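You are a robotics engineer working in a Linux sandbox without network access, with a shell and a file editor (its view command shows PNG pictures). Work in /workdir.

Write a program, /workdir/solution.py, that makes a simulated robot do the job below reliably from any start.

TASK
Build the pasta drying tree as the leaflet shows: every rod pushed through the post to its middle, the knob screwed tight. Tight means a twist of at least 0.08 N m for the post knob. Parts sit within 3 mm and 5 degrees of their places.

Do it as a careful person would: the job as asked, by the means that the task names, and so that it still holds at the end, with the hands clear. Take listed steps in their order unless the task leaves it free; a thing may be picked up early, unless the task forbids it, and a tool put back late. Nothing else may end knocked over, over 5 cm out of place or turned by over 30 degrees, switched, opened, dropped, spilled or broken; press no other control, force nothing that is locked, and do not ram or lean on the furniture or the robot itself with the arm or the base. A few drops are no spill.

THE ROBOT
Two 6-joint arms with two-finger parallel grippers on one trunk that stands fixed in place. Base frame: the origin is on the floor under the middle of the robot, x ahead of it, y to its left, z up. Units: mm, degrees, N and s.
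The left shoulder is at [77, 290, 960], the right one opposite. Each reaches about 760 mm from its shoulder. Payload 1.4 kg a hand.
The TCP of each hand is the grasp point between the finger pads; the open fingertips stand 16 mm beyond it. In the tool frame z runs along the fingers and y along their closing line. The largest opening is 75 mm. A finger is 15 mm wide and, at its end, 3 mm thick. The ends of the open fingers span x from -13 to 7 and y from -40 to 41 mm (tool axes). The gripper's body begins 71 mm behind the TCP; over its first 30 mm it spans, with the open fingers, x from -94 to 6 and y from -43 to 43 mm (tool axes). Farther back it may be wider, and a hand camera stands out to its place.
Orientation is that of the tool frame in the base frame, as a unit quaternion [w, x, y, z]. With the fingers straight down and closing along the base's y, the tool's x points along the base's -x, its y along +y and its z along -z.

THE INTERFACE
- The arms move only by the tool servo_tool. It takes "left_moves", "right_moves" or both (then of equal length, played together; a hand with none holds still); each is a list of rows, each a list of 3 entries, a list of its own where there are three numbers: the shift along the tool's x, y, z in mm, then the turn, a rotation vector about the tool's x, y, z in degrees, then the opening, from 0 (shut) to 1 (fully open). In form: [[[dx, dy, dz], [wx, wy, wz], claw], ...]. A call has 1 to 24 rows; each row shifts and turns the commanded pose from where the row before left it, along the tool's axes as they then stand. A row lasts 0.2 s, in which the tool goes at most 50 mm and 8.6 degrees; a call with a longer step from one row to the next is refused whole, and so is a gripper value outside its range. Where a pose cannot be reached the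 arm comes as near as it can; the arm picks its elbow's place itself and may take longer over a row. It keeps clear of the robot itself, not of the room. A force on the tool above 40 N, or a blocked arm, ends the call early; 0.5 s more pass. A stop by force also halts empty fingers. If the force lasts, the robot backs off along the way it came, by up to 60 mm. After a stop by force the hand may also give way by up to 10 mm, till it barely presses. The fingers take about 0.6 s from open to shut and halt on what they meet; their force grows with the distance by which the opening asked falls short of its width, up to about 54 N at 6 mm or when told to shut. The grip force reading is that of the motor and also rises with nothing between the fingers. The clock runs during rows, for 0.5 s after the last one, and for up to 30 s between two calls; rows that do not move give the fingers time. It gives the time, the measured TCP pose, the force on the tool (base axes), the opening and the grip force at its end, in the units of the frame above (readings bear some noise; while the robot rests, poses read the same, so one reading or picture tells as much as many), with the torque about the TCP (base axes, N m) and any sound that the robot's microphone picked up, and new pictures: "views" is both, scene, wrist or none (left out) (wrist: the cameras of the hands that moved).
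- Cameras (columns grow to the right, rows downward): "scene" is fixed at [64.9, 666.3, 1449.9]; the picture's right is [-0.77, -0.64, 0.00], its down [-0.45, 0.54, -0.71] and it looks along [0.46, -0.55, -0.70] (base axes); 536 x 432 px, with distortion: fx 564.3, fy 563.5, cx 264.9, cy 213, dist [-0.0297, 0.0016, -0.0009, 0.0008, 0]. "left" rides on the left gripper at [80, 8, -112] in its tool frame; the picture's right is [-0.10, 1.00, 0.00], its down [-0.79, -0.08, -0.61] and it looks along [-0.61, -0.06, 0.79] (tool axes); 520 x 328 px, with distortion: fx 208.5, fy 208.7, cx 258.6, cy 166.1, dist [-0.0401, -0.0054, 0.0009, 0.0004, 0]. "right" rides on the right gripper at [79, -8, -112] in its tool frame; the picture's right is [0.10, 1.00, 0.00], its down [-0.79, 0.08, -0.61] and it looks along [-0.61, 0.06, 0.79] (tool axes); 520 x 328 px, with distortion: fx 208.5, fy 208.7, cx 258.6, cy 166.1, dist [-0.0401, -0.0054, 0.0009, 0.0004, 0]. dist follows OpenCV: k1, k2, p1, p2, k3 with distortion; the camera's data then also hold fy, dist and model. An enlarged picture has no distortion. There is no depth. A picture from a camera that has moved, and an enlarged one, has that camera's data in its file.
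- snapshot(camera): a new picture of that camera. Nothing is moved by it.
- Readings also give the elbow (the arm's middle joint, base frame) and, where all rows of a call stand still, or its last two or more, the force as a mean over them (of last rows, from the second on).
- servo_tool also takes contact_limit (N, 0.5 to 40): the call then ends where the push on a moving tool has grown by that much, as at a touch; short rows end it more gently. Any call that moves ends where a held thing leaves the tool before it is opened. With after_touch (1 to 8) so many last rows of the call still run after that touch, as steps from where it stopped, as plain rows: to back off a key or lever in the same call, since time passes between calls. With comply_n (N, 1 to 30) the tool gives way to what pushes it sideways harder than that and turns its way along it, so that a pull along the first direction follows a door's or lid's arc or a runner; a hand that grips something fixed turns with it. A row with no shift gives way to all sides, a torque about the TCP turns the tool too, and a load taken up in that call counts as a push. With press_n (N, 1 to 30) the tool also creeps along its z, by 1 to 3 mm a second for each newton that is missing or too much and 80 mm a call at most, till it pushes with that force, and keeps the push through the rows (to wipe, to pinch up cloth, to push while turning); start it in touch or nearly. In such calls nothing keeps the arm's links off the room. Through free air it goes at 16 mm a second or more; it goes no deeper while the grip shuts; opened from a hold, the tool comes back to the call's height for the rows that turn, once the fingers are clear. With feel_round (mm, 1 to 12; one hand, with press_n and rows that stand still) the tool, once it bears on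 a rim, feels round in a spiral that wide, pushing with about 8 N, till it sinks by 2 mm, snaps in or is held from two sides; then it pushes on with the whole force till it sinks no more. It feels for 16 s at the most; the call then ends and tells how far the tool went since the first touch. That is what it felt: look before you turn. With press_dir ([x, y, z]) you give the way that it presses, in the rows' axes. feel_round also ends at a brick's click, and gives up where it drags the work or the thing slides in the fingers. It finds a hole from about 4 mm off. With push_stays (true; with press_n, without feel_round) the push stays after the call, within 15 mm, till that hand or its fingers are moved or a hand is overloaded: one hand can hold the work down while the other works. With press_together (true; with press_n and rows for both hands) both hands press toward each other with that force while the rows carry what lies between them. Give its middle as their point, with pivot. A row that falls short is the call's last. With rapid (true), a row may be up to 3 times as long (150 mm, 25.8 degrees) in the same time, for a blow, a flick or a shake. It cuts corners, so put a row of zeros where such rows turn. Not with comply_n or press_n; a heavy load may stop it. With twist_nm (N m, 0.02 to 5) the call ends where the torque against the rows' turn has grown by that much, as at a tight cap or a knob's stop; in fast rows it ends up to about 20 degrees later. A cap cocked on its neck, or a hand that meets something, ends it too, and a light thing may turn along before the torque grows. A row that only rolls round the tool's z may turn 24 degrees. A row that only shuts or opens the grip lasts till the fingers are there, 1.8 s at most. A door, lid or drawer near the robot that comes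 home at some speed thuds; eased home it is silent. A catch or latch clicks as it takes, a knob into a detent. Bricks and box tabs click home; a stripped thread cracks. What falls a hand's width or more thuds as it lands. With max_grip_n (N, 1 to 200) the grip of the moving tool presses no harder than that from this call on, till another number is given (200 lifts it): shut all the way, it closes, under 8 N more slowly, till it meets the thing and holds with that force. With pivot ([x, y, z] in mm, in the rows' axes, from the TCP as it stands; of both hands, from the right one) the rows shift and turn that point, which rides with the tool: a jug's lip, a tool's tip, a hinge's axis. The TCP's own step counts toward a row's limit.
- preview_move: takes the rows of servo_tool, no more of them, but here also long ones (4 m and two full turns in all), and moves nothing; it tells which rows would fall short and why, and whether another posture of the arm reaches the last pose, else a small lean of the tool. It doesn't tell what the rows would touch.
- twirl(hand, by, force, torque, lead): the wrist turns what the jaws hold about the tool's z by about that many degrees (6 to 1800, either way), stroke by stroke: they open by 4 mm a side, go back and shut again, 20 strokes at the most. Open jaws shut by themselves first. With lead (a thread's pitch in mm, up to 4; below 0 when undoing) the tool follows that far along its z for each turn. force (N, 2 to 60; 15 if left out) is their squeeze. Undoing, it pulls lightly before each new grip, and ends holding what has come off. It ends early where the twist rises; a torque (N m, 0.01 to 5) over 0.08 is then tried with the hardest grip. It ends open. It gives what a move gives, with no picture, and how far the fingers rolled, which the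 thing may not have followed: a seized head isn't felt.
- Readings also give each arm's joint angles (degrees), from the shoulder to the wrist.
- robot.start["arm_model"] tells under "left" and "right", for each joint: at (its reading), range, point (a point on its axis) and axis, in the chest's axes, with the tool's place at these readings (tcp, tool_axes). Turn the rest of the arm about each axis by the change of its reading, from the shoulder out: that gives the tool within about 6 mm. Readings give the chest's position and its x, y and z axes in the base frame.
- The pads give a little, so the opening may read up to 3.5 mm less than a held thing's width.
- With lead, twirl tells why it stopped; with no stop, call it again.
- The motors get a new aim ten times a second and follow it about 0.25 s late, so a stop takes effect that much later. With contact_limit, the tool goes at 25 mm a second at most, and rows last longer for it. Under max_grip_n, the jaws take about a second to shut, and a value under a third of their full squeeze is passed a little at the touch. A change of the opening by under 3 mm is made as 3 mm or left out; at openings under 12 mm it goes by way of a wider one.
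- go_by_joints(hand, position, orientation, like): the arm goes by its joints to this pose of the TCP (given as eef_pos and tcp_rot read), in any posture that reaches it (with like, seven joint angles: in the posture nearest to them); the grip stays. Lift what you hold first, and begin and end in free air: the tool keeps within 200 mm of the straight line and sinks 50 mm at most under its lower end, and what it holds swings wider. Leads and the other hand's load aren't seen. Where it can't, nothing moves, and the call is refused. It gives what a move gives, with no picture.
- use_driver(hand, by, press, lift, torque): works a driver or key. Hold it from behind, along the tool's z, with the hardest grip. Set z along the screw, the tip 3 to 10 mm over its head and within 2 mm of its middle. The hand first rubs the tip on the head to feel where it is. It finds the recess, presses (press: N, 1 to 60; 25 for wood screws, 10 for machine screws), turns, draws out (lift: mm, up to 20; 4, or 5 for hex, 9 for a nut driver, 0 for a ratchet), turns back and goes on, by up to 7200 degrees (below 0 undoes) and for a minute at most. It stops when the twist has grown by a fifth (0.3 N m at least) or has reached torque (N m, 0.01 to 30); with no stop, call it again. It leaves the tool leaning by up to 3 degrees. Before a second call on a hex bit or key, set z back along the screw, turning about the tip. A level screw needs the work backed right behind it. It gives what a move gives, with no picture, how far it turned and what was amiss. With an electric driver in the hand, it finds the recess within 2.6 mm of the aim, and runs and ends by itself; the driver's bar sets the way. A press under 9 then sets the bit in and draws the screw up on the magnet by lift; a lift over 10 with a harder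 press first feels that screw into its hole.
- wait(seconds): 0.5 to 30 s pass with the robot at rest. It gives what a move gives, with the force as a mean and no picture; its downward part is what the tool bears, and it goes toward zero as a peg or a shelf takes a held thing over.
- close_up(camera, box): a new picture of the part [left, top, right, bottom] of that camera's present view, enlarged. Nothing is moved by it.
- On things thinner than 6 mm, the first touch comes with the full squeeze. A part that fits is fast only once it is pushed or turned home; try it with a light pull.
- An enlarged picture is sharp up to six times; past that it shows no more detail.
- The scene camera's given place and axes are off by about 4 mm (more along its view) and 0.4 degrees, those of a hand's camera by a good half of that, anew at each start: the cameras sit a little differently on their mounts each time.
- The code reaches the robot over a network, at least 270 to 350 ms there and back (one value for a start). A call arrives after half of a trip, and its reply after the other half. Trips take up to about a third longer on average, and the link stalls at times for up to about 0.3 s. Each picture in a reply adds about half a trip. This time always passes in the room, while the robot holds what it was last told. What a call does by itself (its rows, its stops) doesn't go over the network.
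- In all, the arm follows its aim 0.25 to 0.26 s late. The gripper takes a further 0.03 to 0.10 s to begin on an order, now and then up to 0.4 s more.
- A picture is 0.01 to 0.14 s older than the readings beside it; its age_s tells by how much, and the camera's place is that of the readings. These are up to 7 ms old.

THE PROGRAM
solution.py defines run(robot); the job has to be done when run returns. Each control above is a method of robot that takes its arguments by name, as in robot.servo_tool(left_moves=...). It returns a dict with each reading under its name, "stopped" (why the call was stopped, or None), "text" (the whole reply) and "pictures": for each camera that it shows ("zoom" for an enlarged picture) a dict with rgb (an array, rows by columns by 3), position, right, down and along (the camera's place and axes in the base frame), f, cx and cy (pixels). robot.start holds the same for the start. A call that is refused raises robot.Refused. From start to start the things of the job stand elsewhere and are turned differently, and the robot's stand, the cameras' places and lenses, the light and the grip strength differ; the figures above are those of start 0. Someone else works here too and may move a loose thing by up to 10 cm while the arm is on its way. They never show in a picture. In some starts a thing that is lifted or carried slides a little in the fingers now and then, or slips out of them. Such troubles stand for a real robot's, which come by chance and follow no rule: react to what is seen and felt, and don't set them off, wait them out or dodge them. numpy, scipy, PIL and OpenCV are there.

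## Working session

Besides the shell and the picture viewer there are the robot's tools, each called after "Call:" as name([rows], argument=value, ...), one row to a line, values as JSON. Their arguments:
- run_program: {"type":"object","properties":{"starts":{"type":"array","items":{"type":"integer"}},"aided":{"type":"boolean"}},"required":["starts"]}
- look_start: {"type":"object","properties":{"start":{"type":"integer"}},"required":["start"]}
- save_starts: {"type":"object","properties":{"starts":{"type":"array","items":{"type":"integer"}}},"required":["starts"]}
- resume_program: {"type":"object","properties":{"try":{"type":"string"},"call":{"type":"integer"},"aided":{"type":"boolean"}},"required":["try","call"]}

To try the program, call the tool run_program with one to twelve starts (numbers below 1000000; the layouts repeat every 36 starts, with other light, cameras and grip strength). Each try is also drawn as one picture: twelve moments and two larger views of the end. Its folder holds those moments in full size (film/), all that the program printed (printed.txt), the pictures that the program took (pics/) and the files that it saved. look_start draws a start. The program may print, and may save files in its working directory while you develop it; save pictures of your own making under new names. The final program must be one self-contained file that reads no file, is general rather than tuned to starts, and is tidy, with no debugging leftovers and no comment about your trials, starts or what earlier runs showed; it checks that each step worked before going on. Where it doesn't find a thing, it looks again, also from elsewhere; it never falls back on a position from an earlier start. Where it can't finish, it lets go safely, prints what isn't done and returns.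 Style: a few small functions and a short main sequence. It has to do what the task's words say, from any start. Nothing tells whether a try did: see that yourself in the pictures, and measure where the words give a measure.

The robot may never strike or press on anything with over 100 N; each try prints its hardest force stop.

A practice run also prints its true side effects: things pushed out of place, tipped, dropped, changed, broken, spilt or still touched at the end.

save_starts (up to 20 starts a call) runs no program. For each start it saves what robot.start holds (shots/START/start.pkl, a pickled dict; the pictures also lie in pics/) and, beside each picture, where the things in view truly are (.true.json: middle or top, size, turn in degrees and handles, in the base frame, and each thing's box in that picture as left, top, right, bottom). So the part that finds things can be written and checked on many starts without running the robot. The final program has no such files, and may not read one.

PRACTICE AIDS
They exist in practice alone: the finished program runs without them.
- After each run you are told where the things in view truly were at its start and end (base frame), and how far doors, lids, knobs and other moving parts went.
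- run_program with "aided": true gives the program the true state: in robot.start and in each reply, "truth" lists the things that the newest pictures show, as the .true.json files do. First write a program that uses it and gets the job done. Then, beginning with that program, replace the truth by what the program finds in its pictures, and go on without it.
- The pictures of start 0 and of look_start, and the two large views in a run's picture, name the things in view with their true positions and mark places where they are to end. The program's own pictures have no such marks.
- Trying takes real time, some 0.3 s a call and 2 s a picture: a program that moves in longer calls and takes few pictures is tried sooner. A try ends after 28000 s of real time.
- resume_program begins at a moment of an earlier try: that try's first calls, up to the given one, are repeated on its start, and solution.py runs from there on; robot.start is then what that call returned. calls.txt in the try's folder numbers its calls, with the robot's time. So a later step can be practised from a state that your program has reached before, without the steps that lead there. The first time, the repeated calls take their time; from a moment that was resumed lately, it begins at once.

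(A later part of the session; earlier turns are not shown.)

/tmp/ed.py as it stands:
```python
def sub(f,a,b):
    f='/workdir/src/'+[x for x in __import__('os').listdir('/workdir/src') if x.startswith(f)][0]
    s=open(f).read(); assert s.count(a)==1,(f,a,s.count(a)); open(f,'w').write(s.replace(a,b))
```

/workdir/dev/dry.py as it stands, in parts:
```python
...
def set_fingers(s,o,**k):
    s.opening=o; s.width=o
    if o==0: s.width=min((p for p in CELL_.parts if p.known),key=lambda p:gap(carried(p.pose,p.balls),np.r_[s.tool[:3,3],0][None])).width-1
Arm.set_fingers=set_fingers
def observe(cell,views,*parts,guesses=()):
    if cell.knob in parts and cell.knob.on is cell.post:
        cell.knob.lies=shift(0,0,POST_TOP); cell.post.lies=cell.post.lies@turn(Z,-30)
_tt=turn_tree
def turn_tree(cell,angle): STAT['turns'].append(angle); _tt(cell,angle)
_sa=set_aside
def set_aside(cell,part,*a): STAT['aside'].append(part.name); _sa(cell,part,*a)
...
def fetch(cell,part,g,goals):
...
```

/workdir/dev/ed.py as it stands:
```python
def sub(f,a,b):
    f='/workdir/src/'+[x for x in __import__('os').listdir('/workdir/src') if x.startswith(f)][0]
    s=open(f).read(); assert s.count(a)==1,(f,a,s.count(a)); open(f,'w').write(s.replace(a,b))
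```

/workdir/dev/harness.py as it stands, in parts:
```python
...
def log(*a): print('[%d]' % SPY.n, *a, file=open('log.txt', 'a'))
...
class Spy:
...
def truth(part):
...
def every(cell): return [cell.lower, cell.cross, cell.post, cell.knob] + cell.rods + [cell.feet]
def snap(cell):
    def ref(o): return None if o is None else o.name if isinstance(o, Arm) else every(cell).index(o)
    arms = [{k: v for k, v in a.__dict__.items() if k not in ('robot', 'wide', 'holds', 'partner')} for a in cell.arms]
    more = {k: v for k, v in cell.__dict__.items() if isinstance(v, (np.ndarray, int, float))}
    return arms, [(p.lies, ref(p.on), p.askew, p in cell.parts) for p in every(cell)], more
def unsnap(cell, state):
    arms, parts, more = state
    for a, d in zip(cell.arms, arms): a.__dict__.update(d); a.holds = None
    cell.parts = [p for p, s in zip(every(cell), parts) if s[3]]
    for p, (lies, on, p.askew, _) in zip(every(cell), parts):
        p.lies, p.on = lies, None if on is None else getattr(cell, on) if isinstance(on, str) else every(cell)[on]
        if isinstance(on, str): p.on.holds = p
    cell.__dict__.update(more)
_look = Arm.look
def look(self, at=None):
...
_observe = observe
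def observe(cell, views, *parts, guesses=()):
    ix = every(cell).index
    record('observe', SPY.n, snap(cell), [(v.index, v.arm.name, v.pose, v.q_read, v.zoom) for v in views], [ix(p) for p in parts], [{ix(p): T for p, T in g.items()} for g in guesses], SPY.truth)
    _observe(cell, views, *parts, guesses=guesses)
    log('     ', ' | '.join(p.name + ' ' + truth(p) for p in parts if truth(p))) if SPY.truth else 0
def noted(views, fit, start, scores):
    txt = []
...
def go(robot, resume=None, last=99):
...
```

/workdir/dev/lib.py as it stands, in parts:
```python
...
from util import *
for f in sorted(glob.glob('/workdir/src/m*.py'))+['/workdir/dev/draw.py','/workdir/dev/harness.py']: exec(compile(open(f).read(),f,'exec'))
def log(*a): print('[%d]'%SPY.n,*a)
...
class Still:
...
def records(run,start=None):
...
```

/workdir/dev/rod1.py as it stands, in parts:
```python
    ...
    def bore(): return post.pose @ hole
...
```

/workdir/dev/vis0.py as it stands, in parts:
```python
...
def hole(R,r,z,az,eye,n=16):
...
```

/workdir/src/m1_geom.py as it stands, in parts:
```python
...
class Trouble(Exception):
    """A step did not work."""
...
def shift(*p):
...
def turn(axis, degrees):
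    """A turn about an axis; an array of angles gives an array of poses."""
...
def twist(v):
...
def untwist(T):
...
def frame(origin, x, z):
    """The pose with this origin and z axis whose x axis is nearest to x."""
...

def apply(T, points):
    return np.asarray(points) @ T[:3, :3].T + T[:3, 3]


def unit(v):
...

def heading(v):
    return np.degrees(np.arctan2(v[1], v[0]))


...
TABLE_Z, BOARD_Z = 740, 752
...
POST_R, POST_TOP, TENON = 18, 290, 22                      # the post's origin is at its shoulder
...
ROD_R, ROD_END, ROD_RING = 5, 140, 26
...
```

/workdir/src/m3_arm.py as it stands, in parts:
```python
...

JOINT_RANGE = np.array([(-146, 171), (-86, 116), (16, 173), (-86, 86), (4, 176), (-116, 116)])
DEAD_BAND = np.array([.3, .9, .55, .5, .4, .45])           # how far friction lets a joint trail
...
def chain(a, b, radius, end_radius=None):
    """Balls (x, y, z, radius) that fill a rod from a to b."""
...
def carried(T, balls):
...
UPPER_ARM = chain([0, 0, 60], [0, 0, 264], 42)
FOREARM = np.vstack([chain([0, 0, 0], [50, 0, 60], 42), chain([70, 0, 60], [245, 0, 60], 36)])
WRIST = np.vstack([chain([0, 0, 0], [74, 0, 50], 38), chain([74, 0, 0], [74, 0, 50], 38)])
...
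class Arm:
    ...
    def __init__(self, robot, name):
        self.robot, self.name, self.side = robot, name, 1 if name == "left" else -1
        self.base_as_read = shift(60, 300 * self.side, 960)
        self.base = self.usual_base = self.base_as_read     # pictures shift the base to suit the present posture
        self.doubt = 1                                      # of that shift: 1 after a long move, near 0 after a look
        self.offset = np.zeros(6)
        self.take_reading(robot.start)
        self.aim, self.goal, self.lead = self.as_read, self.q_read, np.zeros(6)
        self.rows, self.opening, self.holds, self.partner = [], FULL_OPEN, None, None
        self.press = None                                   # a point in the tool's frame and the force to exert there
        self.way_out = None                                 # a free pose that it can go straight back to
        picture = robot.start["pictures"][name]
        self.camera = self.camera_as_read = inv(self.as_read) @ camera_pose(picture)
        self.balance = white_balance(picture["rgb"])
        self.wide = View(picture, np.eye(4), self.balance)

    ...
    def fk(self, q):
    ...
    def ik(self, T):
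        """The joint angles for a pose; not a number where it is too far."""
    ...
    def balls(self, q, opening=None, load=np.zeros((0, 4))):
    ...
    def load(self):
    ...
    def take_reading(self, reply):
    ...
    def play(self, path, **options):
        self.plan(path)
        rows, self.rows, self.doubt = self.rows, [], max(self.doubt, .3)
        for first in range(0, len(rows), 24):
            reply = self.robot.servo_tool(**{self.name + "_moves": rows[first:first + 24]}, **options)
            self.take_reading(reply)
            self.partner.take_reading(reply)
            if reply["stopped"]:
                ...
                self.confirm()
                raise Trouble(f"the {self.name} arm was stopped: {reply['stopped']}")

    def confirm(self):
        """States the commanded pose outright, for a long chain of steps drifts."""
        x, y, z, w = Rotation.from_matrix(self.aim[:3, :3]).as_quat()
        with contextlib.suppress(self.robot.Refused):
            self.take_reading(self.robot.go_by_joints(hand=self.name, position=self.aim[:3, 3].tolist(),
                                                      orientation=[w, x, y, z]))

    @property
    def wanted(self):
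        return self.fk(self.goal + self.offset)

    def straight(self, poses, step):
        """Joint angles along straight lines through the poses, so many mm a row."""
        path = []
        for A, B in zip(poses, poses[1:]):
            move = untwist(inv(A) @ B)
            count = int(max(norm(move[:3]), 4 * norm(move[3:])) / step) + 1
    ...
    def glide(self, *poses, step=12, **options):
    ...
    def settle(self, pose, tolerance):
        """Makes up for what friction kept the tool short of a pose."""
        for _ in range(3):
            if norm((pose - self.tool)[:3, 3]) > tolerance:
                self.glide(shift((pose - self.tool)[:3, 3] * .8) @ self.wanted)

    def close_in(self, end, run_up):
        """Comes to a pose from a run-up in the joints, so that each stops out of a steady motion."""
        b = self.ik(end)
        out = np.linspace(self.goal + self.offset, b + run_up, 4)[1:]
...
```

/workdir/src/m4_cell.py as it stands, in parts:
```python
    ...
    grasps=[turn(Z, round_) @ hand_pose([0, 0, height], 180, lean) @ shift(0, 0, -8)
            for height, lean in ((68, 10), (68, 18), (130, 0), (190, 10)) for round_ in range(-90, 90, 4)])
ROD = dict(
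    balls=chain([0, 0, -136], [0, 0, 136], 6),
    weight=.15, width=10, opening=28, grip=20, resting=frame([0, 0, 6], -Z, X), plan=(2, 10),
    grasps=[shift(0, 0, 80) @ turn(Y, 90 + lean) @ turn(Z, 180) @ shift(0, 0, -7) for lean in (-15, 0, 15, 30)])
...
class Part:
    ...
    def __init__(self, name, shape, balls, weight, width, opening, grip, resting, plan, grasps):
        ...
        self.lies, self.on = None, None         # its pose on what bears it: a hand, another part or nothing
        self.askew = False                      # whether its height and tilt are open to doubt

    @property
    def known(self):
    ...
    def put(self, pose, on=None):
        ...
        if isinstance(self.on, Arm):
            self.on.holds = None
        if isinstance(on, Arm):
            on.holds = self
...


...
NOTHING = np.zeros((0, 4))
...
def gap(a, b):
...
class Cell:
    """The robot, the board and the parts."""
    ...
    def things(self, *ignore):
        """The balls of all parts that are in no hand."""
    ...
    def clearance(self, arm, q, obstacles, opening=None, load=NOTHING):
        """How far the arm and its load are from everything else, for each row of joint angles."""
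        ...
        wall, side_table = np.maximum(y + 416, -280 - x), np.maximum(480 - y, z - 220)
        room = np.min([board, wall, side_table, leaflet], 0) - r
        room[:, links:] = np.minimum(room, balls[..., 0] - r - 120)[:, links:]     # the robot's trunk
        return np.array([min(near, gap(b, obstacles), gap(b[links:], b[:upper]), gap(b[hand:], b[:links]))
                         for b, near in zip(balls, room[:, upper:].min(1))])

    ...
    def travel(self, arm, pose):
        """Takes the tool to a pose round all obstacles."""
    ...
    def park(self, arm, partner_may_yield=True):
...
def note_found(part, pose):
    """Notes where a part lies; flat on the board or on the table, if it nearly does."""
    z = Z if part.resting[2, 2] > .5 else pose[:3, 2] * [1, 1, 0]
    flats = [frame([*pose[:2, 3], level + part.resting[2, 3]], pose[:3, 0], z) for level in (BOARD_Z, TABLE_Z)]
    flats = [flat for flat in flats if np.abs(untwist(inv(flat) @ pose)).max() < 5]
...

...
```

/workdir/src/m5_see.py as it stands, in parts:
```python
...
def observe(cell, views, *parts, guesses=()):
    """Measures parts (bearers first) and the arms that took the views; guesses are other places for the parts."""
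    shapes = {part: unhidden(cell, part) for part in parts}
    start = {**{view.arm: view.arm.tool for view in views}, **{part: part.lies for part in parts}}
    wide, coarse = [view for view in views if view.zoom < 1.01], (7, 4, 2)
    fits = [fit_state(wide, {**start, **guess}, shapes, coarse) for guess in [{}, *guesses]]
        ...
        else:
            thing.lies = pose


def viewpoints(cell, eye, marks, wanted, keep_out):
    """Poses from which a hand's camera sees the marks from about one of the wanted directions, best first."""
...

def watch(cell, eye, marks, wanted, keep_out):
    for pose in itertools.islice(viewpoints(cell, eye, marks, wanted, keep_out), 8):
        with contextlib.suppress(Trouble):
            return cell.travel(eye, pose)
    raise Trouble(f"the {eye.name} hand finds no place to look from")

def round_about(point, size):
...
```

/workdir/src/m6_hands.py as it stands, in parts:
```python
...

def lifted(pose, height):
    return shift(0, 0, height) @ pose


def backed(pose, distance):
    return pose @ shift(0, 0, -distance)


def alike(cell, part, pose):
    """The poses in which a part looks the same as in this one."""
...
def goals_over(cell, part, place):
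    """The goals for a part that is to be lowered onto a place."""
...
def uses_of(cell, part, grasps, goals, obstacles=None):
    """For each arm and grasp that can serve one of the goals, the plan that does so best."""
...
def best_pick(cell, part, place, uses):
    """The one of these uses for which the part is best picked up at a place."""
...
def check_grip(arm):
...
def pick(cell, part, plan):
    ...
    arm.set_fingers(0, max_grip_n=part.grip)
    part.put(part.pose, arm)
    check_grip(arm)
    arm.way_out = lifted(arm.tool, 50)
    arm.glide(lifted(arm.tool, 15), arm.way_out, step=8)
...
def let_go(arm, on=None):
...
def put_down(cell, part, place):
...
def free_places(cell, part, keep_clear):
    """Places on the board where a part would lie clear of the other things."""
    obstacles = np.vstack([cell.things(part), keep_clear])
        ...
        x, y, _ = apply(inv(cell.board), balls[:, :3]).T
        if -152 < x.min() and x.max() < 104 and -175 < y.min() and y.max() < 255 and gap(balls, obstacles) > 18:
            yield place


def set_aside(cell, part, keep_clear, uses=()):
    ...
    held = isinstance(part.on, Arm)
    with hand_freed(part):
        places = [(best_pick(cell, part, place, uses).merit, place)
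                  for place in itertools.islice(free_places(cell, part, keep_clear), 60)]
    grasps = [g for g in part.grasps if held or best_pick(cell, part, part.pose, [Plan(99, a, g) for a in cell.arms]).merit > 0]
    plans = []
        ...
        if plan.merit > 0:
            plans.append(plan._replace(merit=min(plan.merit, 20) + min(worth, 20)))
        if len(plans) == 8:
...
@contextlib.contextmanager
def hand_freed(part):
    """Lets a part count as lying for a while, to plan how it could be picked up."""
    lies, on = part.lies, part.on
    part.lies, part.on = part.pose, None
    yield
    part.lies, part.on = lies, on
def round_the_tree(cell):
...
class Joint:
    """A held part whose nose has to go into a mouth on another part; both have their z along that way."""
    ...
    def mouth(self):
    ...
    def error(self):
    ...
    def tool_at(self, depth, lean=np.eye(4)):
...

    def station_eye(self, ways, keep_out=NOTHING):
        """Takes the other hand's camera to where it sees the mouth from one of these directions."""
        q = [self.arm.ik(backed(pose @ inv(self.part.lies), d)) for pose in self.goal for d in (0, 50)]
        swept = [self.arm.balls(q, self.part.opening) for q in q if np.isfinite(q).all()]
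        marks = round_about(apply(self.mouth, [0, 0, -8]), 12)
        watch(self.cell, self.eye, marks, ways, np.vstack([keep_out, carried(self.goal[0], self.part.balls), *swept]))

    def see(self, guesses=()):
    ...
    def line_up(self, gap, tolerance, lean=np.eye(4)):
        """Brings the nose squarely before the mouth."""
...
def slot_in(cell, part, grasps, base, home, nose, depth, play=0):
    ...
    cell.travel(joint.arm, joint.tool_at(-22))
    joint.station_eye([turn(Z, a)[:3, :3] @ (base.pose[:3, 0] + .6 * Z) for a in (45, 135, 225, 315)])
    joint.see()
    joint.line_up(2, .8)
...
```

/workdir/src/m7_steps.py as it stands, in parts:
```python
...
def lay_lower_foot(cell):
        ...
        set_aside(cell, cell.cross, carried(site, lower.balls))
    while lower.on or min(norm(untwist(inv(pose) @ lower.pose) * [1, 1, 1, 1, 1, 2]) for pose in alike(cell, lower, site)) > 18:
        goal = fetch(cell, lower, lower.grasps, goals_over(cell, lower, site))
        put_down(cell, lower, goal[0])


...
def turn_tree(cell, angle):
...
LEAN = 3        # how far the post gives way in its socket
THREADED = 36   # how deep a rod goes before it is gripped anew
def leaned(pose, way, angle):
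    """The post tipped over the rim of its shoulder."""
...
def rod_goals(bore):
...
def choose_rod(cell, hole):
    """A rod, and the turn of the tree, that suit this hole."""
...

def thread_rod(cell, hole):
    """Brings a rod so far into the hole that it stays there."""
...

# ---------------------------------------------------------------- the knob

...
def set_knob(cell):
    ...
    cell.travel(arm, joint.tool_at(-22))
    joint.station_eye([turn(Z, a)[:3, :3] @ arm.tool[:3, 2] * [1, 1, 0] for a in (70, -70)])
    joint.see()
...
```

```bash
cd /workdir; cat > dev/h5.py <<'E'
exec(open('/workdir/dev/lib.py').read())
H,OK=pickle.load(open('/tmp/body.pkl','rb'))
st=pickle.load(open('/workdir/shots/0/start.pkl','rb')); cell=Cell(Spy(Still(st))); a=cell.left; up=len(UPPER_ARM); links=up+len(FOREARM)+len(WRIST)
BH=a.balls(np.array([h[0] for h in H]))[:,up:]; BO=a.balls(np.array(OK))[:,up:]
def dist(B,p):
    d=np.maximum(np.stack([B[...,0]-p[0],B[...,2]-p[1],np.abs(B[...,1])-p[2]],-1),0); return norm(d,axis=-1)-B[...,3]
from scipy.optimize import minimize
def loss(p): return np.log1p(np.exp(dist(BH,p).min(1)/6)).sum()*4+np.log1p(np.exp(-dist(BO,p).min(1)/6)).sum()
p=minimize(loss,[140,950,400],method='Nelder-Mead').x; print(p,loss(p))
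dh=dist(BH,p); do=dist(BO,p); print(np.percentile(dh.min(1),[0,10,50,75,90,95,100]),np.percentile(do.min(1),[0,.2,1,2,5]))
for i in np.argsort(-dh.min(1))[:22]:
    k=dh[i].argmin(); print(H[i][0],H[i][1],'d',dh[i,k].round(),k+up-links,BH[i,k],a.fk(H[i][0])[:3,3])
for i in np.argsort(do.min(1))[:8]:
    k=do[i].argmin(); print('ok',OK[i],'d',do[i,k].round(),k+up-links,BO[i,k])
E
python3 dev/h5.py
```

```text
[166.6 865.  392.1] 1777.4365127209335
[-24.  -18.3  -7.6  -0.8  45.1 101.8 234.5] [-14.8 -10.9  -7.1  -1.   11.1]
[ 98.6  28.9  48.   83.1 158.8  35.6] 3.0 d 235.0 10 [  30.1  -20.9 1121.5   22. ] [ 145.7 -110.2 1144.3]
[ 97.9   5.1 101.4   7.8 150.4 -51.5] 16.0 d 224.0 42 [ 158.5 -130.8 1096.4    7. ] [ 165.  -117.6 1134.5]
[ 97.5   3.5  83.8  64.2 132.6 -46.6] 6.0 d 218.0 42 [ 137.9  -37.4 1090.2    7. ] [ 151.2  -49.6 1126.8]
[-22.6 -66.9 142.8  46.   68.6   8.7] 15.0 d 125.0 10 [  96.1  285.  1011.6   22. ] [ 242.2  303.4 1024.8]
[ 41.7 -55.6 136.2  58.3  90.8   9.4] 5.0 d 123.0 15 [204.6 217.5 989.3   7. ] [175.6 190.3 998.8]
[100.4   4.9 145.5 -63.1 165.7  73.9] 8.0 d 114.0 25 [ 95.3 -54.4 992.   13. ] [ 140.8  -93.2 1034.5]
[101.5  -6.5 131.7  44.3 169.3   6.8] 12.0 d 104.0 43 [171.8  55.7 976.9   7.6] [ 178.9   69.6 1014. ]
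[-42.6 -65.9 150.7  33.8   9.5  -3.4] 7.0 d 103.0 10 [119.2 295.9 989.6  22. ] [ 235.4  239.  1061.2]
[ 40.7 -25.  141.3  53.2 152.7  24.6] 11.0 d 101.0 10 [118.2 275.9 987.8  22. ] [261.2 310.8 973.4]
[ 98.4   0.3 133.9 -16.5 128.1 -35.3] 4.0 d 73.0 42 [ 101.2 -116.7  945.4    7. ] [ 124.  -103.8  976.8]
[ 51.3 -40.4 141.9  45.6 104.2   0.6] 14.0 d 68.0 42 [191.8 142.6 935.3   7. ] [211.4 175.4 949.6]
[  7.  -27.6 135.1  81.8  87.   57.3] 13.0 d 60.0 42 [171.5 220.8 931.8   7. ] [141.2 244.  946.4]
[ 29.1 -45.4 143.3  75.1 118.6  62.5] 4.0 d 53.0 42 [191.4 268.8 920.    7. ] [162.4 295.1 931.7]
[ 18.4 -10.  136.4  74.3 138.6  50.2] 8.0 d 52.0 42 [211.7 349.1 903.1   7. ] [193.5 363.3 936.8]
[-17.6 -18.2 151.3  31.5  70.3   6.5] 16.0 d 46.0 24 [220.6 349.2 887.2  12.4] [246.3 295.5 855. ]
[ -8.5 -29.3 141.   75.   83.6 100. ] 13.0 d 45.0 15 [149.9 246.3 916.9   7. ] [188.9 257.2 921.8]
[ 97.3  20.4 122.2 -48.  145.  -24.6] 15.0 d 44.0 10 [ 88.  -55.9 930.6  22. ] [ 147.  -174.1  997. ]
[ 89.5 -51.1 156.1  72.3 138.4 -23.3] 11.0 d 41.0 42 [178.8 277.9 911.9   7. ] [196.2 266.9 947.1]
[ 25.6 -29.2 141.9  59.3  55.2 -32.8] 4.0 d 33.0 15 [182.5 180.2 901.5   7. ] [149.1 173.8 924.1]
[ 97.9  23.6 105.5  32.7 168.9  36.6] 6.0 d 28.0 10 [ 50.4   1.  915.   22. ] [166.8 -79.4 957.9]
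[ 47.5 -32.2 143.2  68.6 103.2  85.7] 11.0 d 25.0 42 [171.5 174.9 896.1   7. ] [143.  202.6 905.5]
[  2.3   6.3 147.6  33.2  96.8   8.8] 7.0 d 22.0 15 [196.1 348.1 791.3   7. ] [198.1 307.5 796.1]
ok [ -5.8   7.5 151.5   7.3  56.6   1.7] d -15.0 10 [160.8 288.  872.2  22. ]
ok [ 49.4  38.8 147.  -63.6  86.4 102. ] d -13.0 10 [172.1 -32.5 872.3  22. ]
ok [ 71.6   6.6 145.8 -35.2 114.9  -4.7] d -13.0 10 [174.9  70.1 869.   22. ]
ok [ 59.7  23.8 136.1 -37.2  71.5  13.2] d -12.0 10 [176.1  30.5 824.3  22. ]
ok [ 80.8  48.1 111.9 -56.1 130.7 -13.4] d -12.0 3 [ 164.3 -130.4  861.5   12. ]
ok [ 52.   10.1 130.7  51.1 131.9  96.3] d -11.0 10 [151.6  75.6 875.5  22. ]
ok [ 59.6   6.5 135.6  56.2 129.9 106. ] d -11.0 10 [110.   80.8 875.5  22. ]
ok [ 62.6   5.6 137.   58.1 129.  109.6] d -11.0 10 [ 96.1  82.5 875.5  22. ]
```

```bash
cd /workdir; cat > dev/h5.py <<'E'
exec(open('/workdir/dev/lib.py').read())
H,OK=pickle.load(open('/tmp/body.pkl','rb'))
st=pickle.load(open('/workdir/shots/0/start.pkl','rb')); cell=Cell(Spy(Still(st))); a=cell.left; up=len(UPPER_ARM); links=up+len(FOREARM)+len(WRIST)
cell.board=shift(400,0,600)
H=[h for h in H if h[0][0]<95]
RUN=[]
for key in [(30,15),(30,16),(31,15),(31,7)]:
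    for r in records(*key):
        if r[0]=='call' and "left hand out of reach" in r[4].get('text','') and "robot's body" in r[4]['text'] and r[1]<424: a.take_reading(r[4]); RUN.append(a.q)
BH=a.balls(np.array([h[0] for h in H]))[:,up:]; BO=a.balls(np.array(OK))[:,up:]; BR=a.balls(np.array(RUN))[:,up:]
def dist(B,p):
    d=np.maximum(np.stack([B[...,0]-p[0],B[...,2]-p[1]],-1),0); return norm(d,axis=-1)-B[...,3]
for p in ([150,880],[160,880],[160,920],[150,960],[160,960]):
    dh=dist(BH,p).min(1); do=dist(BO,p).min(1)
    print(p,np.percentile(dh,[10,50,75,90,95]),[(np.mean(dh<m).round(2),np.mean(do<m).round(3)) for m in (0,10,20)],dist(BR,p).min(1))
p=[160,920]; dr=dist(BR,p)
for q,B,d in zip(RUN,BR,dr): k=d.argmin(); print(q,k+up-links,B[k],a.fk(q)[:3,3])
dh=dist(BH,p)
for i in np.argsort(-dh.min(1))[:14]:
    k=dh[i].argmin(); print(H[i][0],H[i][1],'d',dh[i,k].round(),k+up-links,BH[i,k],cell.clearance(a,H[i][0],NOTHING))
E
python3 dev/h5.py | sed 's/np.float64//g'
```

```text
[150, 880] [-11.6   0.4   8.   22.4  41.8] [((0.48), (0.025)), ((0.81), (0.046)), ((0.89), (0.072))] [  6.   12.6   5.    2.7   7.9   8.1 -15. ]
[160, 880] [-18.3  -8.1  -0.8  14.9  41.8] [((0.78), (0.034)), ((0.89), (0.062)), ((0.91), (0.092))] [ -4.    2.6  -5.   -1.8  -2.1  -1.9 -22. ]
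[160, 920] [-24.  -14.   -7.    1.    9.5] [((0.89), (0.095)), ((0.95), (0.132)), ((0.96), (0.169))] [ -4.  -10.4  -5.  -37.6  -2.1  -1.9 -22. ]
[150, 960] [-31.9 -22.   -5.6   4.2   9.5] [((0.82), (0.136)), ((0.95), (0.176)), ((0.98), (0.218))] [  6.  -32.5   5.  -38.   -9.7  -9.3 -15. ]
[160, 960] [-34.  -22.  -12.7  -5.8   2.7] [((0.93), (0.16)), ((0.98), (0.206)), ((0.99), (0.25))] [ -4.  -32.5  -5.  -38.  -19.7 -19.3 -22. ]
[ 64.1  33.8 106.3  15.7 130.2  55. ] 10 [178.  -52.2 837.2  22. ] [324.  -60.2 815.5]
[ 59.2  18.3 161.8 -70.  113.6   9.3] -3 [178.9 100.9 940.1  38. ] [297.5  19.3 846. ]
[ 65.3  35.7 102.5  18.2 131.8  55.8] 10 [177.  -64.6 837.4  22. ] [323.4 -72.6 818.2]
[ 71.3  29.9 145.5 -62.4 154.4  19.7] -3 [155.6  16.7 920.4  38. ] [311.6   3.8 848.9]
[ 63.9  15.1 150.9 -43.9 141.5  26.8] 10 [179.9  64.7 814.4  22. ] [319.3  38.4 856. ]
[ 63.8  15.1 150.8 -43.7 141.5  26.9] 10 [180.1  65.  814.4  22. ] [319.6  38.8 855.7]
[ 67.5  38.3  94.   23.8 104.9  27.9] 10 [157.  -39.  877.4  22. ] [ 259.8 -122.3  811.4]
[ 41.7 -55.6 136.2  58.3  90.8   9.4] 5.0 d 70.0 42 [160.6 152.4 997.    7. ] [-78.9]
[-22.6 -66.9 142.8  46.   68.6   8.7] 15.0 d 70.0 10 [  96.1  285.  1011.6   22. ] [-45.9]
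[-42.6 -65.9 150.7  33.8   9.5  -3.4] 7.0 d 48.0 10 [119.2 295.9 989.6  22. ] [-28.3]
[ 40.7 -25.  141.3  53.2 152.7  24.6] 11.0 d 46.0 10 [118.2 275.9 987.8  22. ] [-23.8]
[ 18.4 -10.  136.4  74.3 138.6  50.2] 8.0 d 38.0 15 [181.1 394.6 960.    7. ] [-32.7]
[ 51.3 -40.4 141.9  45.6 104.2   0.6] 14.0 d 27.0 43 [188.1 143.8 940.9   7.6] [-33.5]
[ 21.5 -16.1 139.1  58.1  89.2  12.2] 13.0 d 12.0 48 [182.  196.6 922.2  10.6] [-39.4]
[  7.  -27.6 135.1  81.8  87.   57.3] 13.0 d 10.0 42 [171.5 220.8 931.8   7. ] [-40.7]
[ 49.5  10.4 138.3  25.6  90.7 -26.2] 5.0 d 7.0 52 [180.2 125.6 854.5  13. ] [47.2]
[ 73.7  50.1  89.  -21.2  91.3   1. ] 5.0 d 7.0 52 [ 179.6 -262.1  864.9   13. ] [46.1]
[ 25.6 -29.2 141.9  59.3  55.2 -32.8] 4.0 d 6.0 42 [116.  151.6 933.1   7. ] [-13.6]
[ 68.4  61.8  98.3 -69.8 124.  -21.7] 6.0 d 4.0 -9 [200.3 -53.6 907.6  36. ] [83.2]
[ 45.1  10.6 139.6  29.2  89.8 -20.4] 11.0 d 3.0 52 [175.7 143.1 853.8  13. ] [42.7]
[ 29.1 -45.4 143.3  75.1 118.6  62.5] 4.0 d 2.0 15 [144.3 331.7 928.8   7. ] [-86.7]
```

```bash
cd /workdir; python3 - <<'E'
exec(open('dev/ed.py').read())
# arms
sub('m3','[(-146, 171), (-86, 116)','[(-146, 95), (-86, 116)')
sub('m3','''                raise Trouble(f"the {self.name} arm was stopped: {reply['stopped']}")

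    def confirm(self):
        """States the commanded pose outright, for a long chain of steps drifts."""
        x, y, z, w = Rotation.from_matrix(self.aim[:3, :3]).as_quat()
        with contextlib.suppress(self.robot.Refused):
            self.take_reading(self.robot.go_by_joints(hand=self.name, position=self.aim[:3, 3].tolist(),
                                                      orientation=[w, x, y, z]))
''','''                raise Trouble(f"the {self.name} arm was stopped: {reply['stopped']}")
            fell_short |= "out of reach" in reply["text"]
        if fell_short:
            self.confirm()

    def rest(self):
        self.aim, self.goal, self.lead = self.as_read, self.q_read, np.zeros(6)

    def confirm(self):
        """States the commanded pose outright, for a long chain of steps drifts; failing that, the present pose."""
        for _ in range(2):
            x, y, z, w = Rotation.from_matrix(self.aim[:3, :3]).as_quat()
            try:
                return self.take_reading(self.robot.go_by_joints(
                    hand=self.name, position=self.aim[:3, 3].tolist(), orientation=[w, x, y, z]))
            except self.robot.Refused:
                self.rest()
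''')
sub('m3','''                self.aim, self.goal, self.lead = self.as_read, self.q_read, np.zeros(6)
                self.confirm()
''','''                self.rest()
                self.confirm()
''')
sub('m3','''        self.aim, self.goal, self.lead = self.as_read, self.q_read, np.zeros(6)
        self.rows,''','''        self.rest()
        self.rows,''')
sub('m3','rows, self.rows, self.doubt = self.rows, [], max(self.doubt, .3)','rows, self.rows, self.doubt, fell_short = self.rows, [], max(self.doubt, .3), False')
# cell
sub('m4','''        room = np.min([board, wall, side_table, leaflet], 0) - r
        room[:, links:] = np.minimum(room, balls[..., 0] - r - 120)[:, links:]     # the robot's trunk
''','''        trunk = norm(np.maximum(balls[..., [0, 2]] - [166, 890], 0), axis=-1)
        room = np.min([board, wall, side_table, leaflet, trunk], 0) - r
        room[:, links:] = np.minimum(room, balls[..., 0] - r - 120)[:, links:]     # a hand stays before the shoulders
''')
sub('m4','((68, 10), (68, 18), (130, 0), (190, 10))','((68, 17), (68, 23), (130, 0), (190, 10))')
sub('m4','''        self.askew = False                      # whether its height and tilt are open to doubt
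''','''        self.askew = False                      # whether its height and tilt are open to doubt
        self.last_hold = None                   # the arm that let go of it, and that tool's pose in its frame
''')
sub('m4','''            self.on.holds = None
''','''            self.on.holds, self.last_hold = None, (self.on, inv(self.lies))
''')
# seeing
sub('m5','''    """Measures parts (bearers first) and the arms that took the views; guesses are other places for the parts."""
''','''    """Measures parts (bearers first) and the arms that took the views; guesses are other places for the parts.

    Gives the doubt that remains of the last part's pose."""
''')
sub('m5','''            thing.lies = pose
''','''            thing.lies = pose
    return np.sqrt(np.diag(inv(fit.information)))[-6:]
''')
sub('m5','''def watch(cell, eye, marks, wanted, keep_out):
    for pose in itertools.islice(viewpoints(cell, eye, marks, wanted, keep_out), 8):
        with contextlib.suppress(Trouble):
            return cell.travel(eye, pose)
''','''def watch(cell, arm, tools, opening, place, wanted, keep_out):
    """Takes the other hand's camera to where it sees a place while this hand goes through these poses."""
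    eye, q = arm.partner, [arm.ik(backed(tool, d)) for tool in tools for d in (0, 50)]
    keep_out = np.vstack([keep_out] + [arm.balls(q, opening) for q in q if np.isfinite(q).all()])
    for pose in itertools.islice(viewpoints(cell, eye, round_about(place, 12), wanted, keep_out), 8):
        with contextlib.suppress(Trouble):
            return cell.travel(eye, pose)
''')
sub('m6','''def lifted(pose, height):
    return shift(0, 0, height) @ pose


def backed(pose, distance):
    return pose @ shift(0, 0, -distance)


''','')
sub('m1','''def apply(T, points):''','''def lifted(pose, height):
    return shift(0, 0, height) @ pose


def backed(pose, distance):
    return pose @ shift(0, 0, -distance)


def apply(T, points):''')
sub('m1','''def heading(v):''','''def level(v):
    return unit(v * [1, 1, 0])


def heading(v):''')
sub('m4','''    z = Z if part.resting[2, 2] > .5 else pose[:3, 2] * [1, 1, 0]
    flats = [frame([*pose[:2, 3], level + part.resting[2, 3]], pose[:3, 0], z) for level in (BOARD_Z, TABLE_Z)]''','''    z = Z if part.resting[2, 2] > .5 else level(pose[:3, 2])
    flats = [frame([*pose[:2, 3], floor + part.resting[2, 3]], pose[:3, 0], z) for floor in (BOARD_Z, TABLE_Z)]''')
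# hands
sub('m6','''    part.put(part.pose, arm)
    check_grip(arm)
''','''    astray = untwist(inv(arm.tool) @ part.pose @ plan.grasp) * [1, 0, 1, 0, 1, 0]     # the fingers centre it
    part.put(arm.tool @ twist(astray) @ inv(plan.grasp), arm)
    check_grip(arm)
''')
sub('m6','''    def station_eye(self, ways, keep_out=NOTHING):
        """Takes the other hand's camera to where it sees the mouth from one of these directions."""
        q = [self.arm.ik(backed(pose @ inv(self.part.lies), d)) for pose in self.goal for d in (0, 50)]
        swept = [self.arm.balls(q, self.part.opening) for q in q if np.isfinite(q).all()]
        marks = round_about(apply(self.mouth, [0, 0, -8]), 12)
        watch(self.cell, self.eye, marks, ways, np.vstack([keep_out, carried(self.goal[0], self.part.balls), *swept]))
''','''    def station_eye(self, ways):
        """Takes the other hand's camera to where it sees the mouth from one of these directions."""
        watch(self.cell, self.arm, [pose @ inv(self.part.lies) for pose in self.goal], self.part.opening,
              apply(self.mouth, [0, 0, -8]), ways, carried(self.goal[0], self.part.balls))
''')
sub('m6','''    joint.station_eye([turn(Z, a)[:3, :3] @ (base.pose[:3, 0] + .6 * Z) for a in (45, 135, 225, 315)])
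''','''    own_sight = level((joint.mouth - joint.arm.tool @ joint.arm.camera)[:3, 3])
    corners = [(base.pose @ turn(Z, a))[:3, 0] for a in (45, 135, 225, 315)]
    joint.station_eye([corner + .6 * Z for corner in corners if abs(corner @ own_sight) < .85])
''')
sub('m6','''    """Places on the board where a part would lie clear of the other things."""''','''    """Places on the board where a part would lie clear of the other things, each with the room round it."""''')
sub('m6','''        if -152 < x.min() and x.max() < 104 and -175 < y.min() and y.max() < 255 and gap(balls, obstacles) > 18:
            yield place
''','''        if -152 < x.min() and x.max() < 104 and -175 < y.min() and y.max() < 255:
            if (room := gap(balls, obstacles)) > 18:
                yield place, room
''')
sub('m6','''    with hand_freed(part):
        places = [(best_pick(cell, part, place, uses).merit, place)
                  for place in itertools.islice(free_places(cell, part, keep_clear), 60)]
''','''    with supposing(part, part.pose):
        places = [(min(20, best_pick(cell, part, place, uses).merit) + min(room, 60) / 4, place)
                  for place, room in itertools.islice(free_places(cell, part, keep_clear), 60)]
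''')
sub('m6','min(plan.merit, 20) + min(worth, 20))','min(plan.merit, 20) + worth)')
sub('m6','''def hand_freed(part):
    """Lets a part count as lying for a while, to plan how it could be picked up."""
    lies, on = part.lies, part.on
    part.lies, part.on = part.pose, None
''','''def supposing(part, pose):
    """Lets a part count as lying there, or nowhere, for the sake of a plan."""
    lies, on = part.lies, part.on
    part.lies, part.on = pose, None
''')
sub('m6','''        with hand_freed(part):
            uses = uses_of(cell, part, grasps, goals)
        set_aside(cell, part, round_the_tree(cell) if part is cell.knob else NOTHING, uses)
''','''        if part is not cell.knob:
            with supposing(cell.knob, None):
                plan = best_pick(cell, part, part.pose, uses_of(cell, part, grasps, goals))
        if plan.merit > 0:
            hand = plan.arm.balls(plan.arm.ik(part.pose @ plan.grasp if plan.pose is None else plan.pose @ plan.grasp))
            set_aside(cell, cell.knob, np.vstack([round_the_tree(cell), hand]))
        else:
            with supposing(part, part.pose):
                uses = uses_of(cell, part, grasps, goals)
            set_aside(cell, part, round_the_tree(cell) if part is cell.knob else NOTHING, uses)
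''')
sub('m6','''            hand = plan.arm.balls(plan.arm.ik(part.pose @ plan.grasp if plan.pose is None else plan.pose @ plan.grasp))
''','''            hand = plan.arm.balls(plan.arm.ik(plan.pose @ plan.grasp))
''')
sub('m6','''        if part is not cell.knob:
            with supposing''','''        if part is not cell.knob and not part.on:
            with supposing''')
s=open('src/m7_steps.py').read()
a=s.index('def thread_rod'); b=s.index('# ---------------------------------------------------------------- the knob')
s=s[:a]+'''def watch_hole(cell, arm, grasp, threaded):
    """Takes the other hand's camera to where it sees a threaded rod beside the post."""
    way, sight = level(threaded[:3, 2]), (threaded @ grasp)[:3, 2]
    beyond = level(sight - (sight @ way) * way)
    watch(cell, arm, [backed(threaded, z) @ grasp for z in (0, 65, 130)], ROD["opening"],
          apply(threaded, [0, 0, ROD_END - THREADED - 8]), [.8 * Z + .6 * beyond + k * way for k in (-.2, .3)],
          carried(threaded, chain([0, 0, -200], [0, 0, 285], 12)))


def thread_rod(cell, hole):
    """Brings a rod so far into the hole that it stays there."""
    post = cell.post
    angle, rod = choose_rod(cell, hole)
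    if angle:
        turn_tree(cell, angle)
    goal = fetch(cell, rod, rod.grasps, rod_goals(post.pose @ hole))
    joint = Joint(cell, rod, shift(0, 0, ROD_END), post, goal, THREADED)
    arm, way = joint.arm, level(goal[0][:3, 2])
    dip = turn(joint.mouth[:3, :3].T @ np.cross(Z, way), LEAN)
    cell.travel(arm, backed(joint.tool_at(-22, dip), 45))
    arm.glide(backed(joint.tool_at(30, dip), 45))
    watch_hole(cell, arm, inv(rod.lies), goal[0])
    joint.see()
    arm.way_out = joint.tool_at(-22, dip)
    arm.glide(backed(joint.tool_at(-22, dip), 45), arm.way_out)
    joint.line_up(3, .8, dip)
    upright, half, given = (leaned(post.pose, way, LEAN * k / 2) for k in range(3))
    arm.glide(shift(way * (8 - joint.error[2])) @ arm.wanted, step=2)
    joint.see([{post: half}, {post: given}])
    if joint.error[2] < 3:
        raise Trouble("the rod missed its hole")
    for _ in range(3):
        if joint.error[2] < THREADED - 8:
            post.lies = given
            arm.glide(joint.tool_at(THREADED), step=2)
            with contextlib.suppress(Missing):
                joint.see([{post: upright}, {post: half}, {post: shift(20 * way) @ given}])
    depth = joint.error[2]
    if depth < 15:
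        raise Trouble("the rod does not go in")
    arm.glide(upright @ inv(post.pose) @ arm.wanted, step=2)
    let_go(arm)
    post.put(upright)
    rod.put(joint.mouth @ shift(0, 0, depth - ROD_END), post)
    return rod


class Slide:
    """A rod in its hole, the hand that moves it, and the other hand's camera beside them."""

    def __init__(self, cell, rod, hole):
        self.cell, self.rod, self.post = cell, rod, cell.post
        self.arm, self.first_grasp = rod.last_hold
        self.grasp = shift(0, 0, -130) @ self.first_grasp
        self.bore = frame(hole[:3, 3], rod.lies[:3, 0], hole[:3, 2] * (hole[:3, 2] @ rod.lies[:3, 2]))

    @property
    def offset(self):
        return (inv(self.bore) @ self.rod.lies)[2, 3]

    def come_back(self):
        threaded = self.post.pose @ self.bore @ shift(0, 0, THREADED - POST_R - ROD_END)
        self.arm.opening = self.rod.opening
        self.cell.park(self.arm.partner)
        self.cell.travel(self.arm, backed(self.rod.pose @ self.grasp, 45))
        watch_hole(self.cell, self.arm, self.first_grasp, threaded)

    def see(self, guesses=()):
        eye, middle = self.arm.partner, (self.post.pose @ self.bore)[:3, 3]
        views = [self.arm.look(), eye.look(), eye.look(round_about(middle, 50))]
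        doubt = observe(self.cell, views, self.post, self.rod, guesses=guesses)[2]
        log('   offset', round(self.offset, 1), '+- %.2f' % doubt, 'lean', round(np.degrees(self.post.pose[:3, 2] @ level(self.rod.pose[:3, 2])), 1), true_offset(self.rod, self.post)) #dev
        return doubt

    def stroke(self, upright, held, length):
        """Moves the hand along the rod and tips it as the post gives way, or else the rod would bind."""
        arm, post, height = self.arm, self.post, self.bore[2, 3]
        way = np.sign(length) * level(self.rod.pose[:3, 2])
        lean = min(LEAN, np.degrees((post.pose - upright)[:3, 2] @ way))
        give = min(abs(length), np.radians(LEAN - lean) * height)
        given = leaned(upright, way, lean + np.degrees(give / height))
        tool = given @ self.bore @ shift(0, 0, self.offset) @ held
        tool = shift(way * (give - (tool - arm.wanted)[:3, 3] @ way)) @ tool
        along = np.sign(length) * (given @ self.bore)[:3, 2]
        before, start = self.rod.pose, arm.tool
        arm.glide(tool, shift(along * (abs(length) - give)) @ tool, step=4)
        moved_to = shift((arm.tool - start)[:3, 3]) @ before
        guesses = [{post: pose, self.rod: self.bore @ shift(0, 0, (inv(pose @ self.bore) @ moved_to)[2, 3])}
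                   for pose in (given, post.pose, upright, shift(10 * way) @ given)]
        post.lies, self.rod.lies = guesses[0].values()
        self.see(guesses[1:])

    def push(self):
        """Grips the rod lightly, brings it toward its middle and lets go."""
        arm, rod, post = self.arm, self.rod, self.post
        arm.glide(rod.pose @ self.grasp, step=10)
        self.see()
        arm.settle(rod.pose @ self.grasp, 1)
        arm.set_fingers(0, max_grip_n=6)
        upright, held, sign = post.pose, inv(rod.pose) @ arm.wanted, -np.sign(self.offset)
        try:
            for _ in range(14):
                left = -sign * self.offset
                if left > 1:
                    self.stroke(upright, held, sign * min(40, max(.7 * left, left - 10)))
        finally:
            arm.set_fingers(rod.opening)
            post.lies = upright

    def centre(self):
        for k in range(6):
            doubt = self.see([{self.rod: self.rod.lies @ shift(0, 0, d)} for d in (-16, -8, 8, 16)])
            if abs(self.offset) + doubt < 1.7 + .1 * k:
                return self.arm.glide(backed(self.arm.tool, 45))
            self.push()
        raise Trouble("the rod is not at its middle")


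def fit_rod(cell, hole):
    threaded = [rod for rod in cell.rods if rod.on is cell.post and abs((rod.lies - hole)[2, 3]) < 10]
    slide = Slide(cell, threaded[0] if threaded else thread_rod(cell, hole), hole)
    if threaded:
        slide.come_back()
    slide.centre()


'''+s[b:]
open('src/m7_steps.py','w').write(s)
sub('m7','''    joint.station_eye([turn(Z, a)[:3, :3] @ arm.tool[:3, 2] * [1, 1, 0] for a in (70, -70)])''','''    joint.station_eye([level((turn(Z, a) @ arm.tool)[:3, 2]) for a in (70, -70)])''')
sub('m7','''    while lower.on or min(norm(untwist(inv(pose) @ lower.pose) * [1, 1, 1, 1, 1, 2]) for pose in alike(cell, lower, site)) > 18:
        goal = fetch(cell, lower, lower.grasps, goals_over(cell, lower, site))
        put_down(cell, lower, goal[0])
''','''    for _ in range(3):
        astray = [untwist(inv(pose) @ lower.pose) * [1, 1, 1, 1, 1, 2] for pose in alike(cell, lower, site)]
        if not lower.on and norm(astray, axis=1).min() < 18:
            return
        put_down(cell, lower, fetch(cell, lower, lower.grasps, goals_over(cell, lower, site))[0])
    raise Trouble("the lower foot does not stay in its place")
''')
h=open('dev/harness.py').read()
h=h.replace('''    _observe(cell, views, *parts, guesses=guesses)
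    log('     ', ' | '.join(p.name + ' ' + truth(p) for p in parts if truth(p))) if SPY.truth else 0
''','''    out = _observe(cell, views, *parts, guesses=guesses)
    log('     ', ' | '.join(p.name[:5] + ' ' + truth(p) for p in parts if truth(p))) if SPY.truth else 0
    return out
def true_offset(rod, post):
    R = [t for t in SPY.truth if t['name'] == 'drying rod']; P = [t for t in SPY.truth if t['name'] == 'drilled post']
    if not R or not P: return ''
    r = min(R, key=lambda t: norm(t['centre'] - rod.pose[:3, 3]))
    axis = P[0]['centre'] + post.pose[:3, 2] * (rod.lies[2, 3] - 140)
    return 'true %.1f' % ((r['centre'] - axis) @ rod.pose[:3, 2])
''')
h=h.replace('''    return arms, [(p.lies, ref(p.on), p.askew, p in cell.parts) for p in every(cell)], more''','''    more['holds'] = [p.last_hold and (p.last_hold[0].name, p.last_hold[1]) for p in every(cell)]
    return arms, [(p.lies, ref(p.on), p.askew, p in cell.parts) for p in every(cell)], more''')
h=h.replace('''    cell.__dict__.update(more)''','''    for p, h in zip(every(cell), more.get('holds', [])): p.last_hold = h and (getattr(cell, h[0]), h[1])
    cell.__dict__.update(more)''')
open('dev/harness.py','w').write(h)
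d=open('dev/dry.py').read()
d=d.replace("cell.post.lies@turn(Z,-30)\n","cell.post.lies@turn(Z,-30)\n    return np.zeros(6)\n")
d=d.replace("    s.opening=o; s.width=o\n","    s.opening=o; s.width=o; s.goal=s.q_read\n")
open('dev/dry.py','w').write(d)
E
(python3 dev/dry.py 0 1 2 3 4 5 6 7 8 9 > /tmp/d1.txt 2>&1 & python3 dev/dry.py 10 11 12 13 14 15 16 17 18 19 > /tmp/d2.txt 2>&1 &) ; sleep 400; cat /tmp/d1.txt /tmp/d2.txt | cut -c1-250
```

```text
   near partner 5 [('thread_rod', 149), ('travel', 148)] [ 399.1 -231.1  821.8] [ 255.  310. 1015.]
0 [484.  43.] [414.  13. -40.] 52 s {'rows': 2707, 'calls': 241, 'pics': 400, 'turns': [18, -42, 42], 'aside': ['knob'], 'merits': ['l29', 'l16', 'l27', 'r28', 'l25', 'r23', 'r23', 'l26', 'l28', 'r19', 'r30', 'l23']}
the cross foot does not sit in its place
the cross foot does not sit in its place []
the cross foot does not sit in its place
the cross foot does not sit in its place []
1 [334.  14.] [329.   0. -72.] 54 s {'rows': 3312, 'calls': 297, 'pics': 452, 'turns': [18, 6, -36, 6, -24, 72], 'aside': ['knob', 'cross foot', 'cross foot'], 'merits': ['l26', 'l26', 'l26', 'l26', 'l7', 'r30', 'l32', 'r29', 'l32', 'r22', 'l32', 'r3
the cross foot does not sit in its place
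the cross foot does not sit in its place []
the cross foot does not sit in its place
the cross foot does not sit in its place []
2 [434.  11.] [400.   0. -40.] 52 s {'rows': 3269, 'calls': 285, 'pics': 446, 'turns': [-36, -12, 66], 'aside': ['knob', 'cross foot', 'cross foot'], 'merits': ['l29', 'l17', 'l17', 'l17', 'l25', 'r25', 'l25', 'r30', 'l23', 'r29', 'l30', 'r32', 'r30'
the cross foot does not sit in its place
the cross foot does not sit in its place []
the cross foot does not sit in its place
the cross foot does not sit in its place []
the cross foot does not sit in its place
the cross foot does not sit in its place []
the cross foot does not sit in its place
the cross foot does not sit in its place []
3 [521.  73.] [451.  43. -40.] 53 s {'rows': 3603, 'calls': 310, 'pics': 483, 'turns': [-18, -24, 54], 'aside': ['cross foot', 'cross foot', 'cross foot', 'cross foot'], 'merits': ['l29', 'l18', 'l18', 'l18', 'l18', 'l18', 'l28', 'r30', 'l28', 'r20',
the post does not sit in its place
the post does not sit in its place []
   near partner 3 [('thread_rod', 149), ('travel', 148)] [403.7 297.4 821.8] [ 255. -310. 1015.]
4 [484. -18.] [414.   0. -40.] 56 s {'rows': 2779, 'calls': 240, 'pics': 414, 'turns': [], 'aside': ['cross foot'], 'merits': ['l29', 'l14', 'r32', 'l32', 'r26', 'l25', 'r22', 'r22', 'r27', 'l21', 'l21', 'r21', 'r21']}
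5 [432.  -9.] [400.   0. -40.] 55 s {'rows': 2759, 'calls': 239, 'pics': 397, 'turns': [-36, -12, 66], 'aside': [], 'merits': ['l29', 'l17', 'l25', 'r25', 'l25', 'r30', 'l23', 'r29', 'l30', 'r32', 'r30', 'r23']}
6 [389.  11.] [384.   0. -32.] 56 s {'rows': 2841, 'calls': 255, 'pics': 406, 'turns': [-12, -42, 6, -18, 72], 'aside': ['knob'], 'merits': ['l29', 'l26', 'l23', 'r32', 'l32', 'r32', 'l32', 'r23', 'l28', 'r30', 'r32', 'r24']}
10 [372.  40.] [367.  10. -48.] 52 s {'rows': 2838, 'calls': 250, 'pics': 404, 'turns': [-36, 6, -24, 78], 'aside': ['knob'], 'merits': ['l26', 'l24', 'l14', 'r31', 'l32', 'r32', 'l30', 'r23', 'l32', 'r32', 'r32', 'l24']}
the cross foot does not sit in its place
the cross foot does not sit in its place []
11 [432. -24.] [400.   0. -40.] 54 s {'rows': 3016, 'calls': 265, 'pics': 424, 'turns': [-36, -12, 66], 'aside': ['cross foot', 'cross foot'], 'merits': ['l29', 'l17', 'l17', 'l29', 'r25', 'l25', 'r30', 'l23', 'r29', 'l30', 'r32', 'r30', 'r23']}
12 [380. -12.] [375.   0. -40.] 50 s {'rows': 2767, 'calls': 244, 'pics': 399, 'turns': [-6, -42, -12, 72], 'aside': ['knob'], 'merits': ['l25', 'l4', 'r32', 'l32', 'r32', 'l31', 'r22', 'l22', 'r32', 'r31', 'r24']}
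the post does not sit in its place
the post does not sit in its place []
   near partner -6 [('thread_rod', 149), ('travel', 148)] [393.3 342.3 821.8] [ 255. -310. 1015.]
   near partner 4 [('fit_rod', 250), ('thread_rod', 150)] [ 339.4  -67.1 1041.8] [ 255. -310. 1015.]
13 [474. -13.] [404.   0. -24.] 53 s {'rows': 2991, 'calls': 255, 'pics': 420, 'turns': [-18, -30, 48], 'aside': ['knob'], 'merits': ['r29', 'l28', 'l10', 'l32', 'r30', 'l22', 'l21', 'r22', 'r27', 'l22', 'r30', 'r29', 'r23']}
the cross foot does not sit in its place
the cross foot does not sit in its place []
the post does not sit in its place
the post does not sit in its place []
14 [379.  28.] [374.   0. -40.] 55 s {'rows': 3210, 'calls': 283, 'pics': 446, 'turns': [36, 18, 48, -72], 'aside': ['knob', 'cross foot'], 'merits': ['l29', 'l21', 'l21', 'l17', 'r30', 'r21', 'l30', 'l25', 'r31', 'l32', 'r27', 'r30', 'r32', 'l24']}
the post does not sit in its place
the post does not sit in its place []
the left hand finds no place to look from
the left hand finds no place to look from []
the left hand finds no place to look from
the left hand finds no place to look from []
the left hand finds no place to look from
the left hand finds no place to look from []
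the left hand finds no place to look from
the left hand finds no place to look from []
the left hand finds no place to look from
the left hand finds no place to look from []
15 [529.  14.] [459.   0. -32.] 64 s {'rows': 3035, 'calls': 265, 'pics': 418, 'turns': [-12, -36], 'aside': ['knob'], 'merits': ['l29', 'l8', 'r32', 'l32', 'r32', 'l28', 'r20', 'r28', 'l19', 'l26', 'r32', 'r19', 'r19', 'r19', 'r19', 'r19', 'r19', 'l
```

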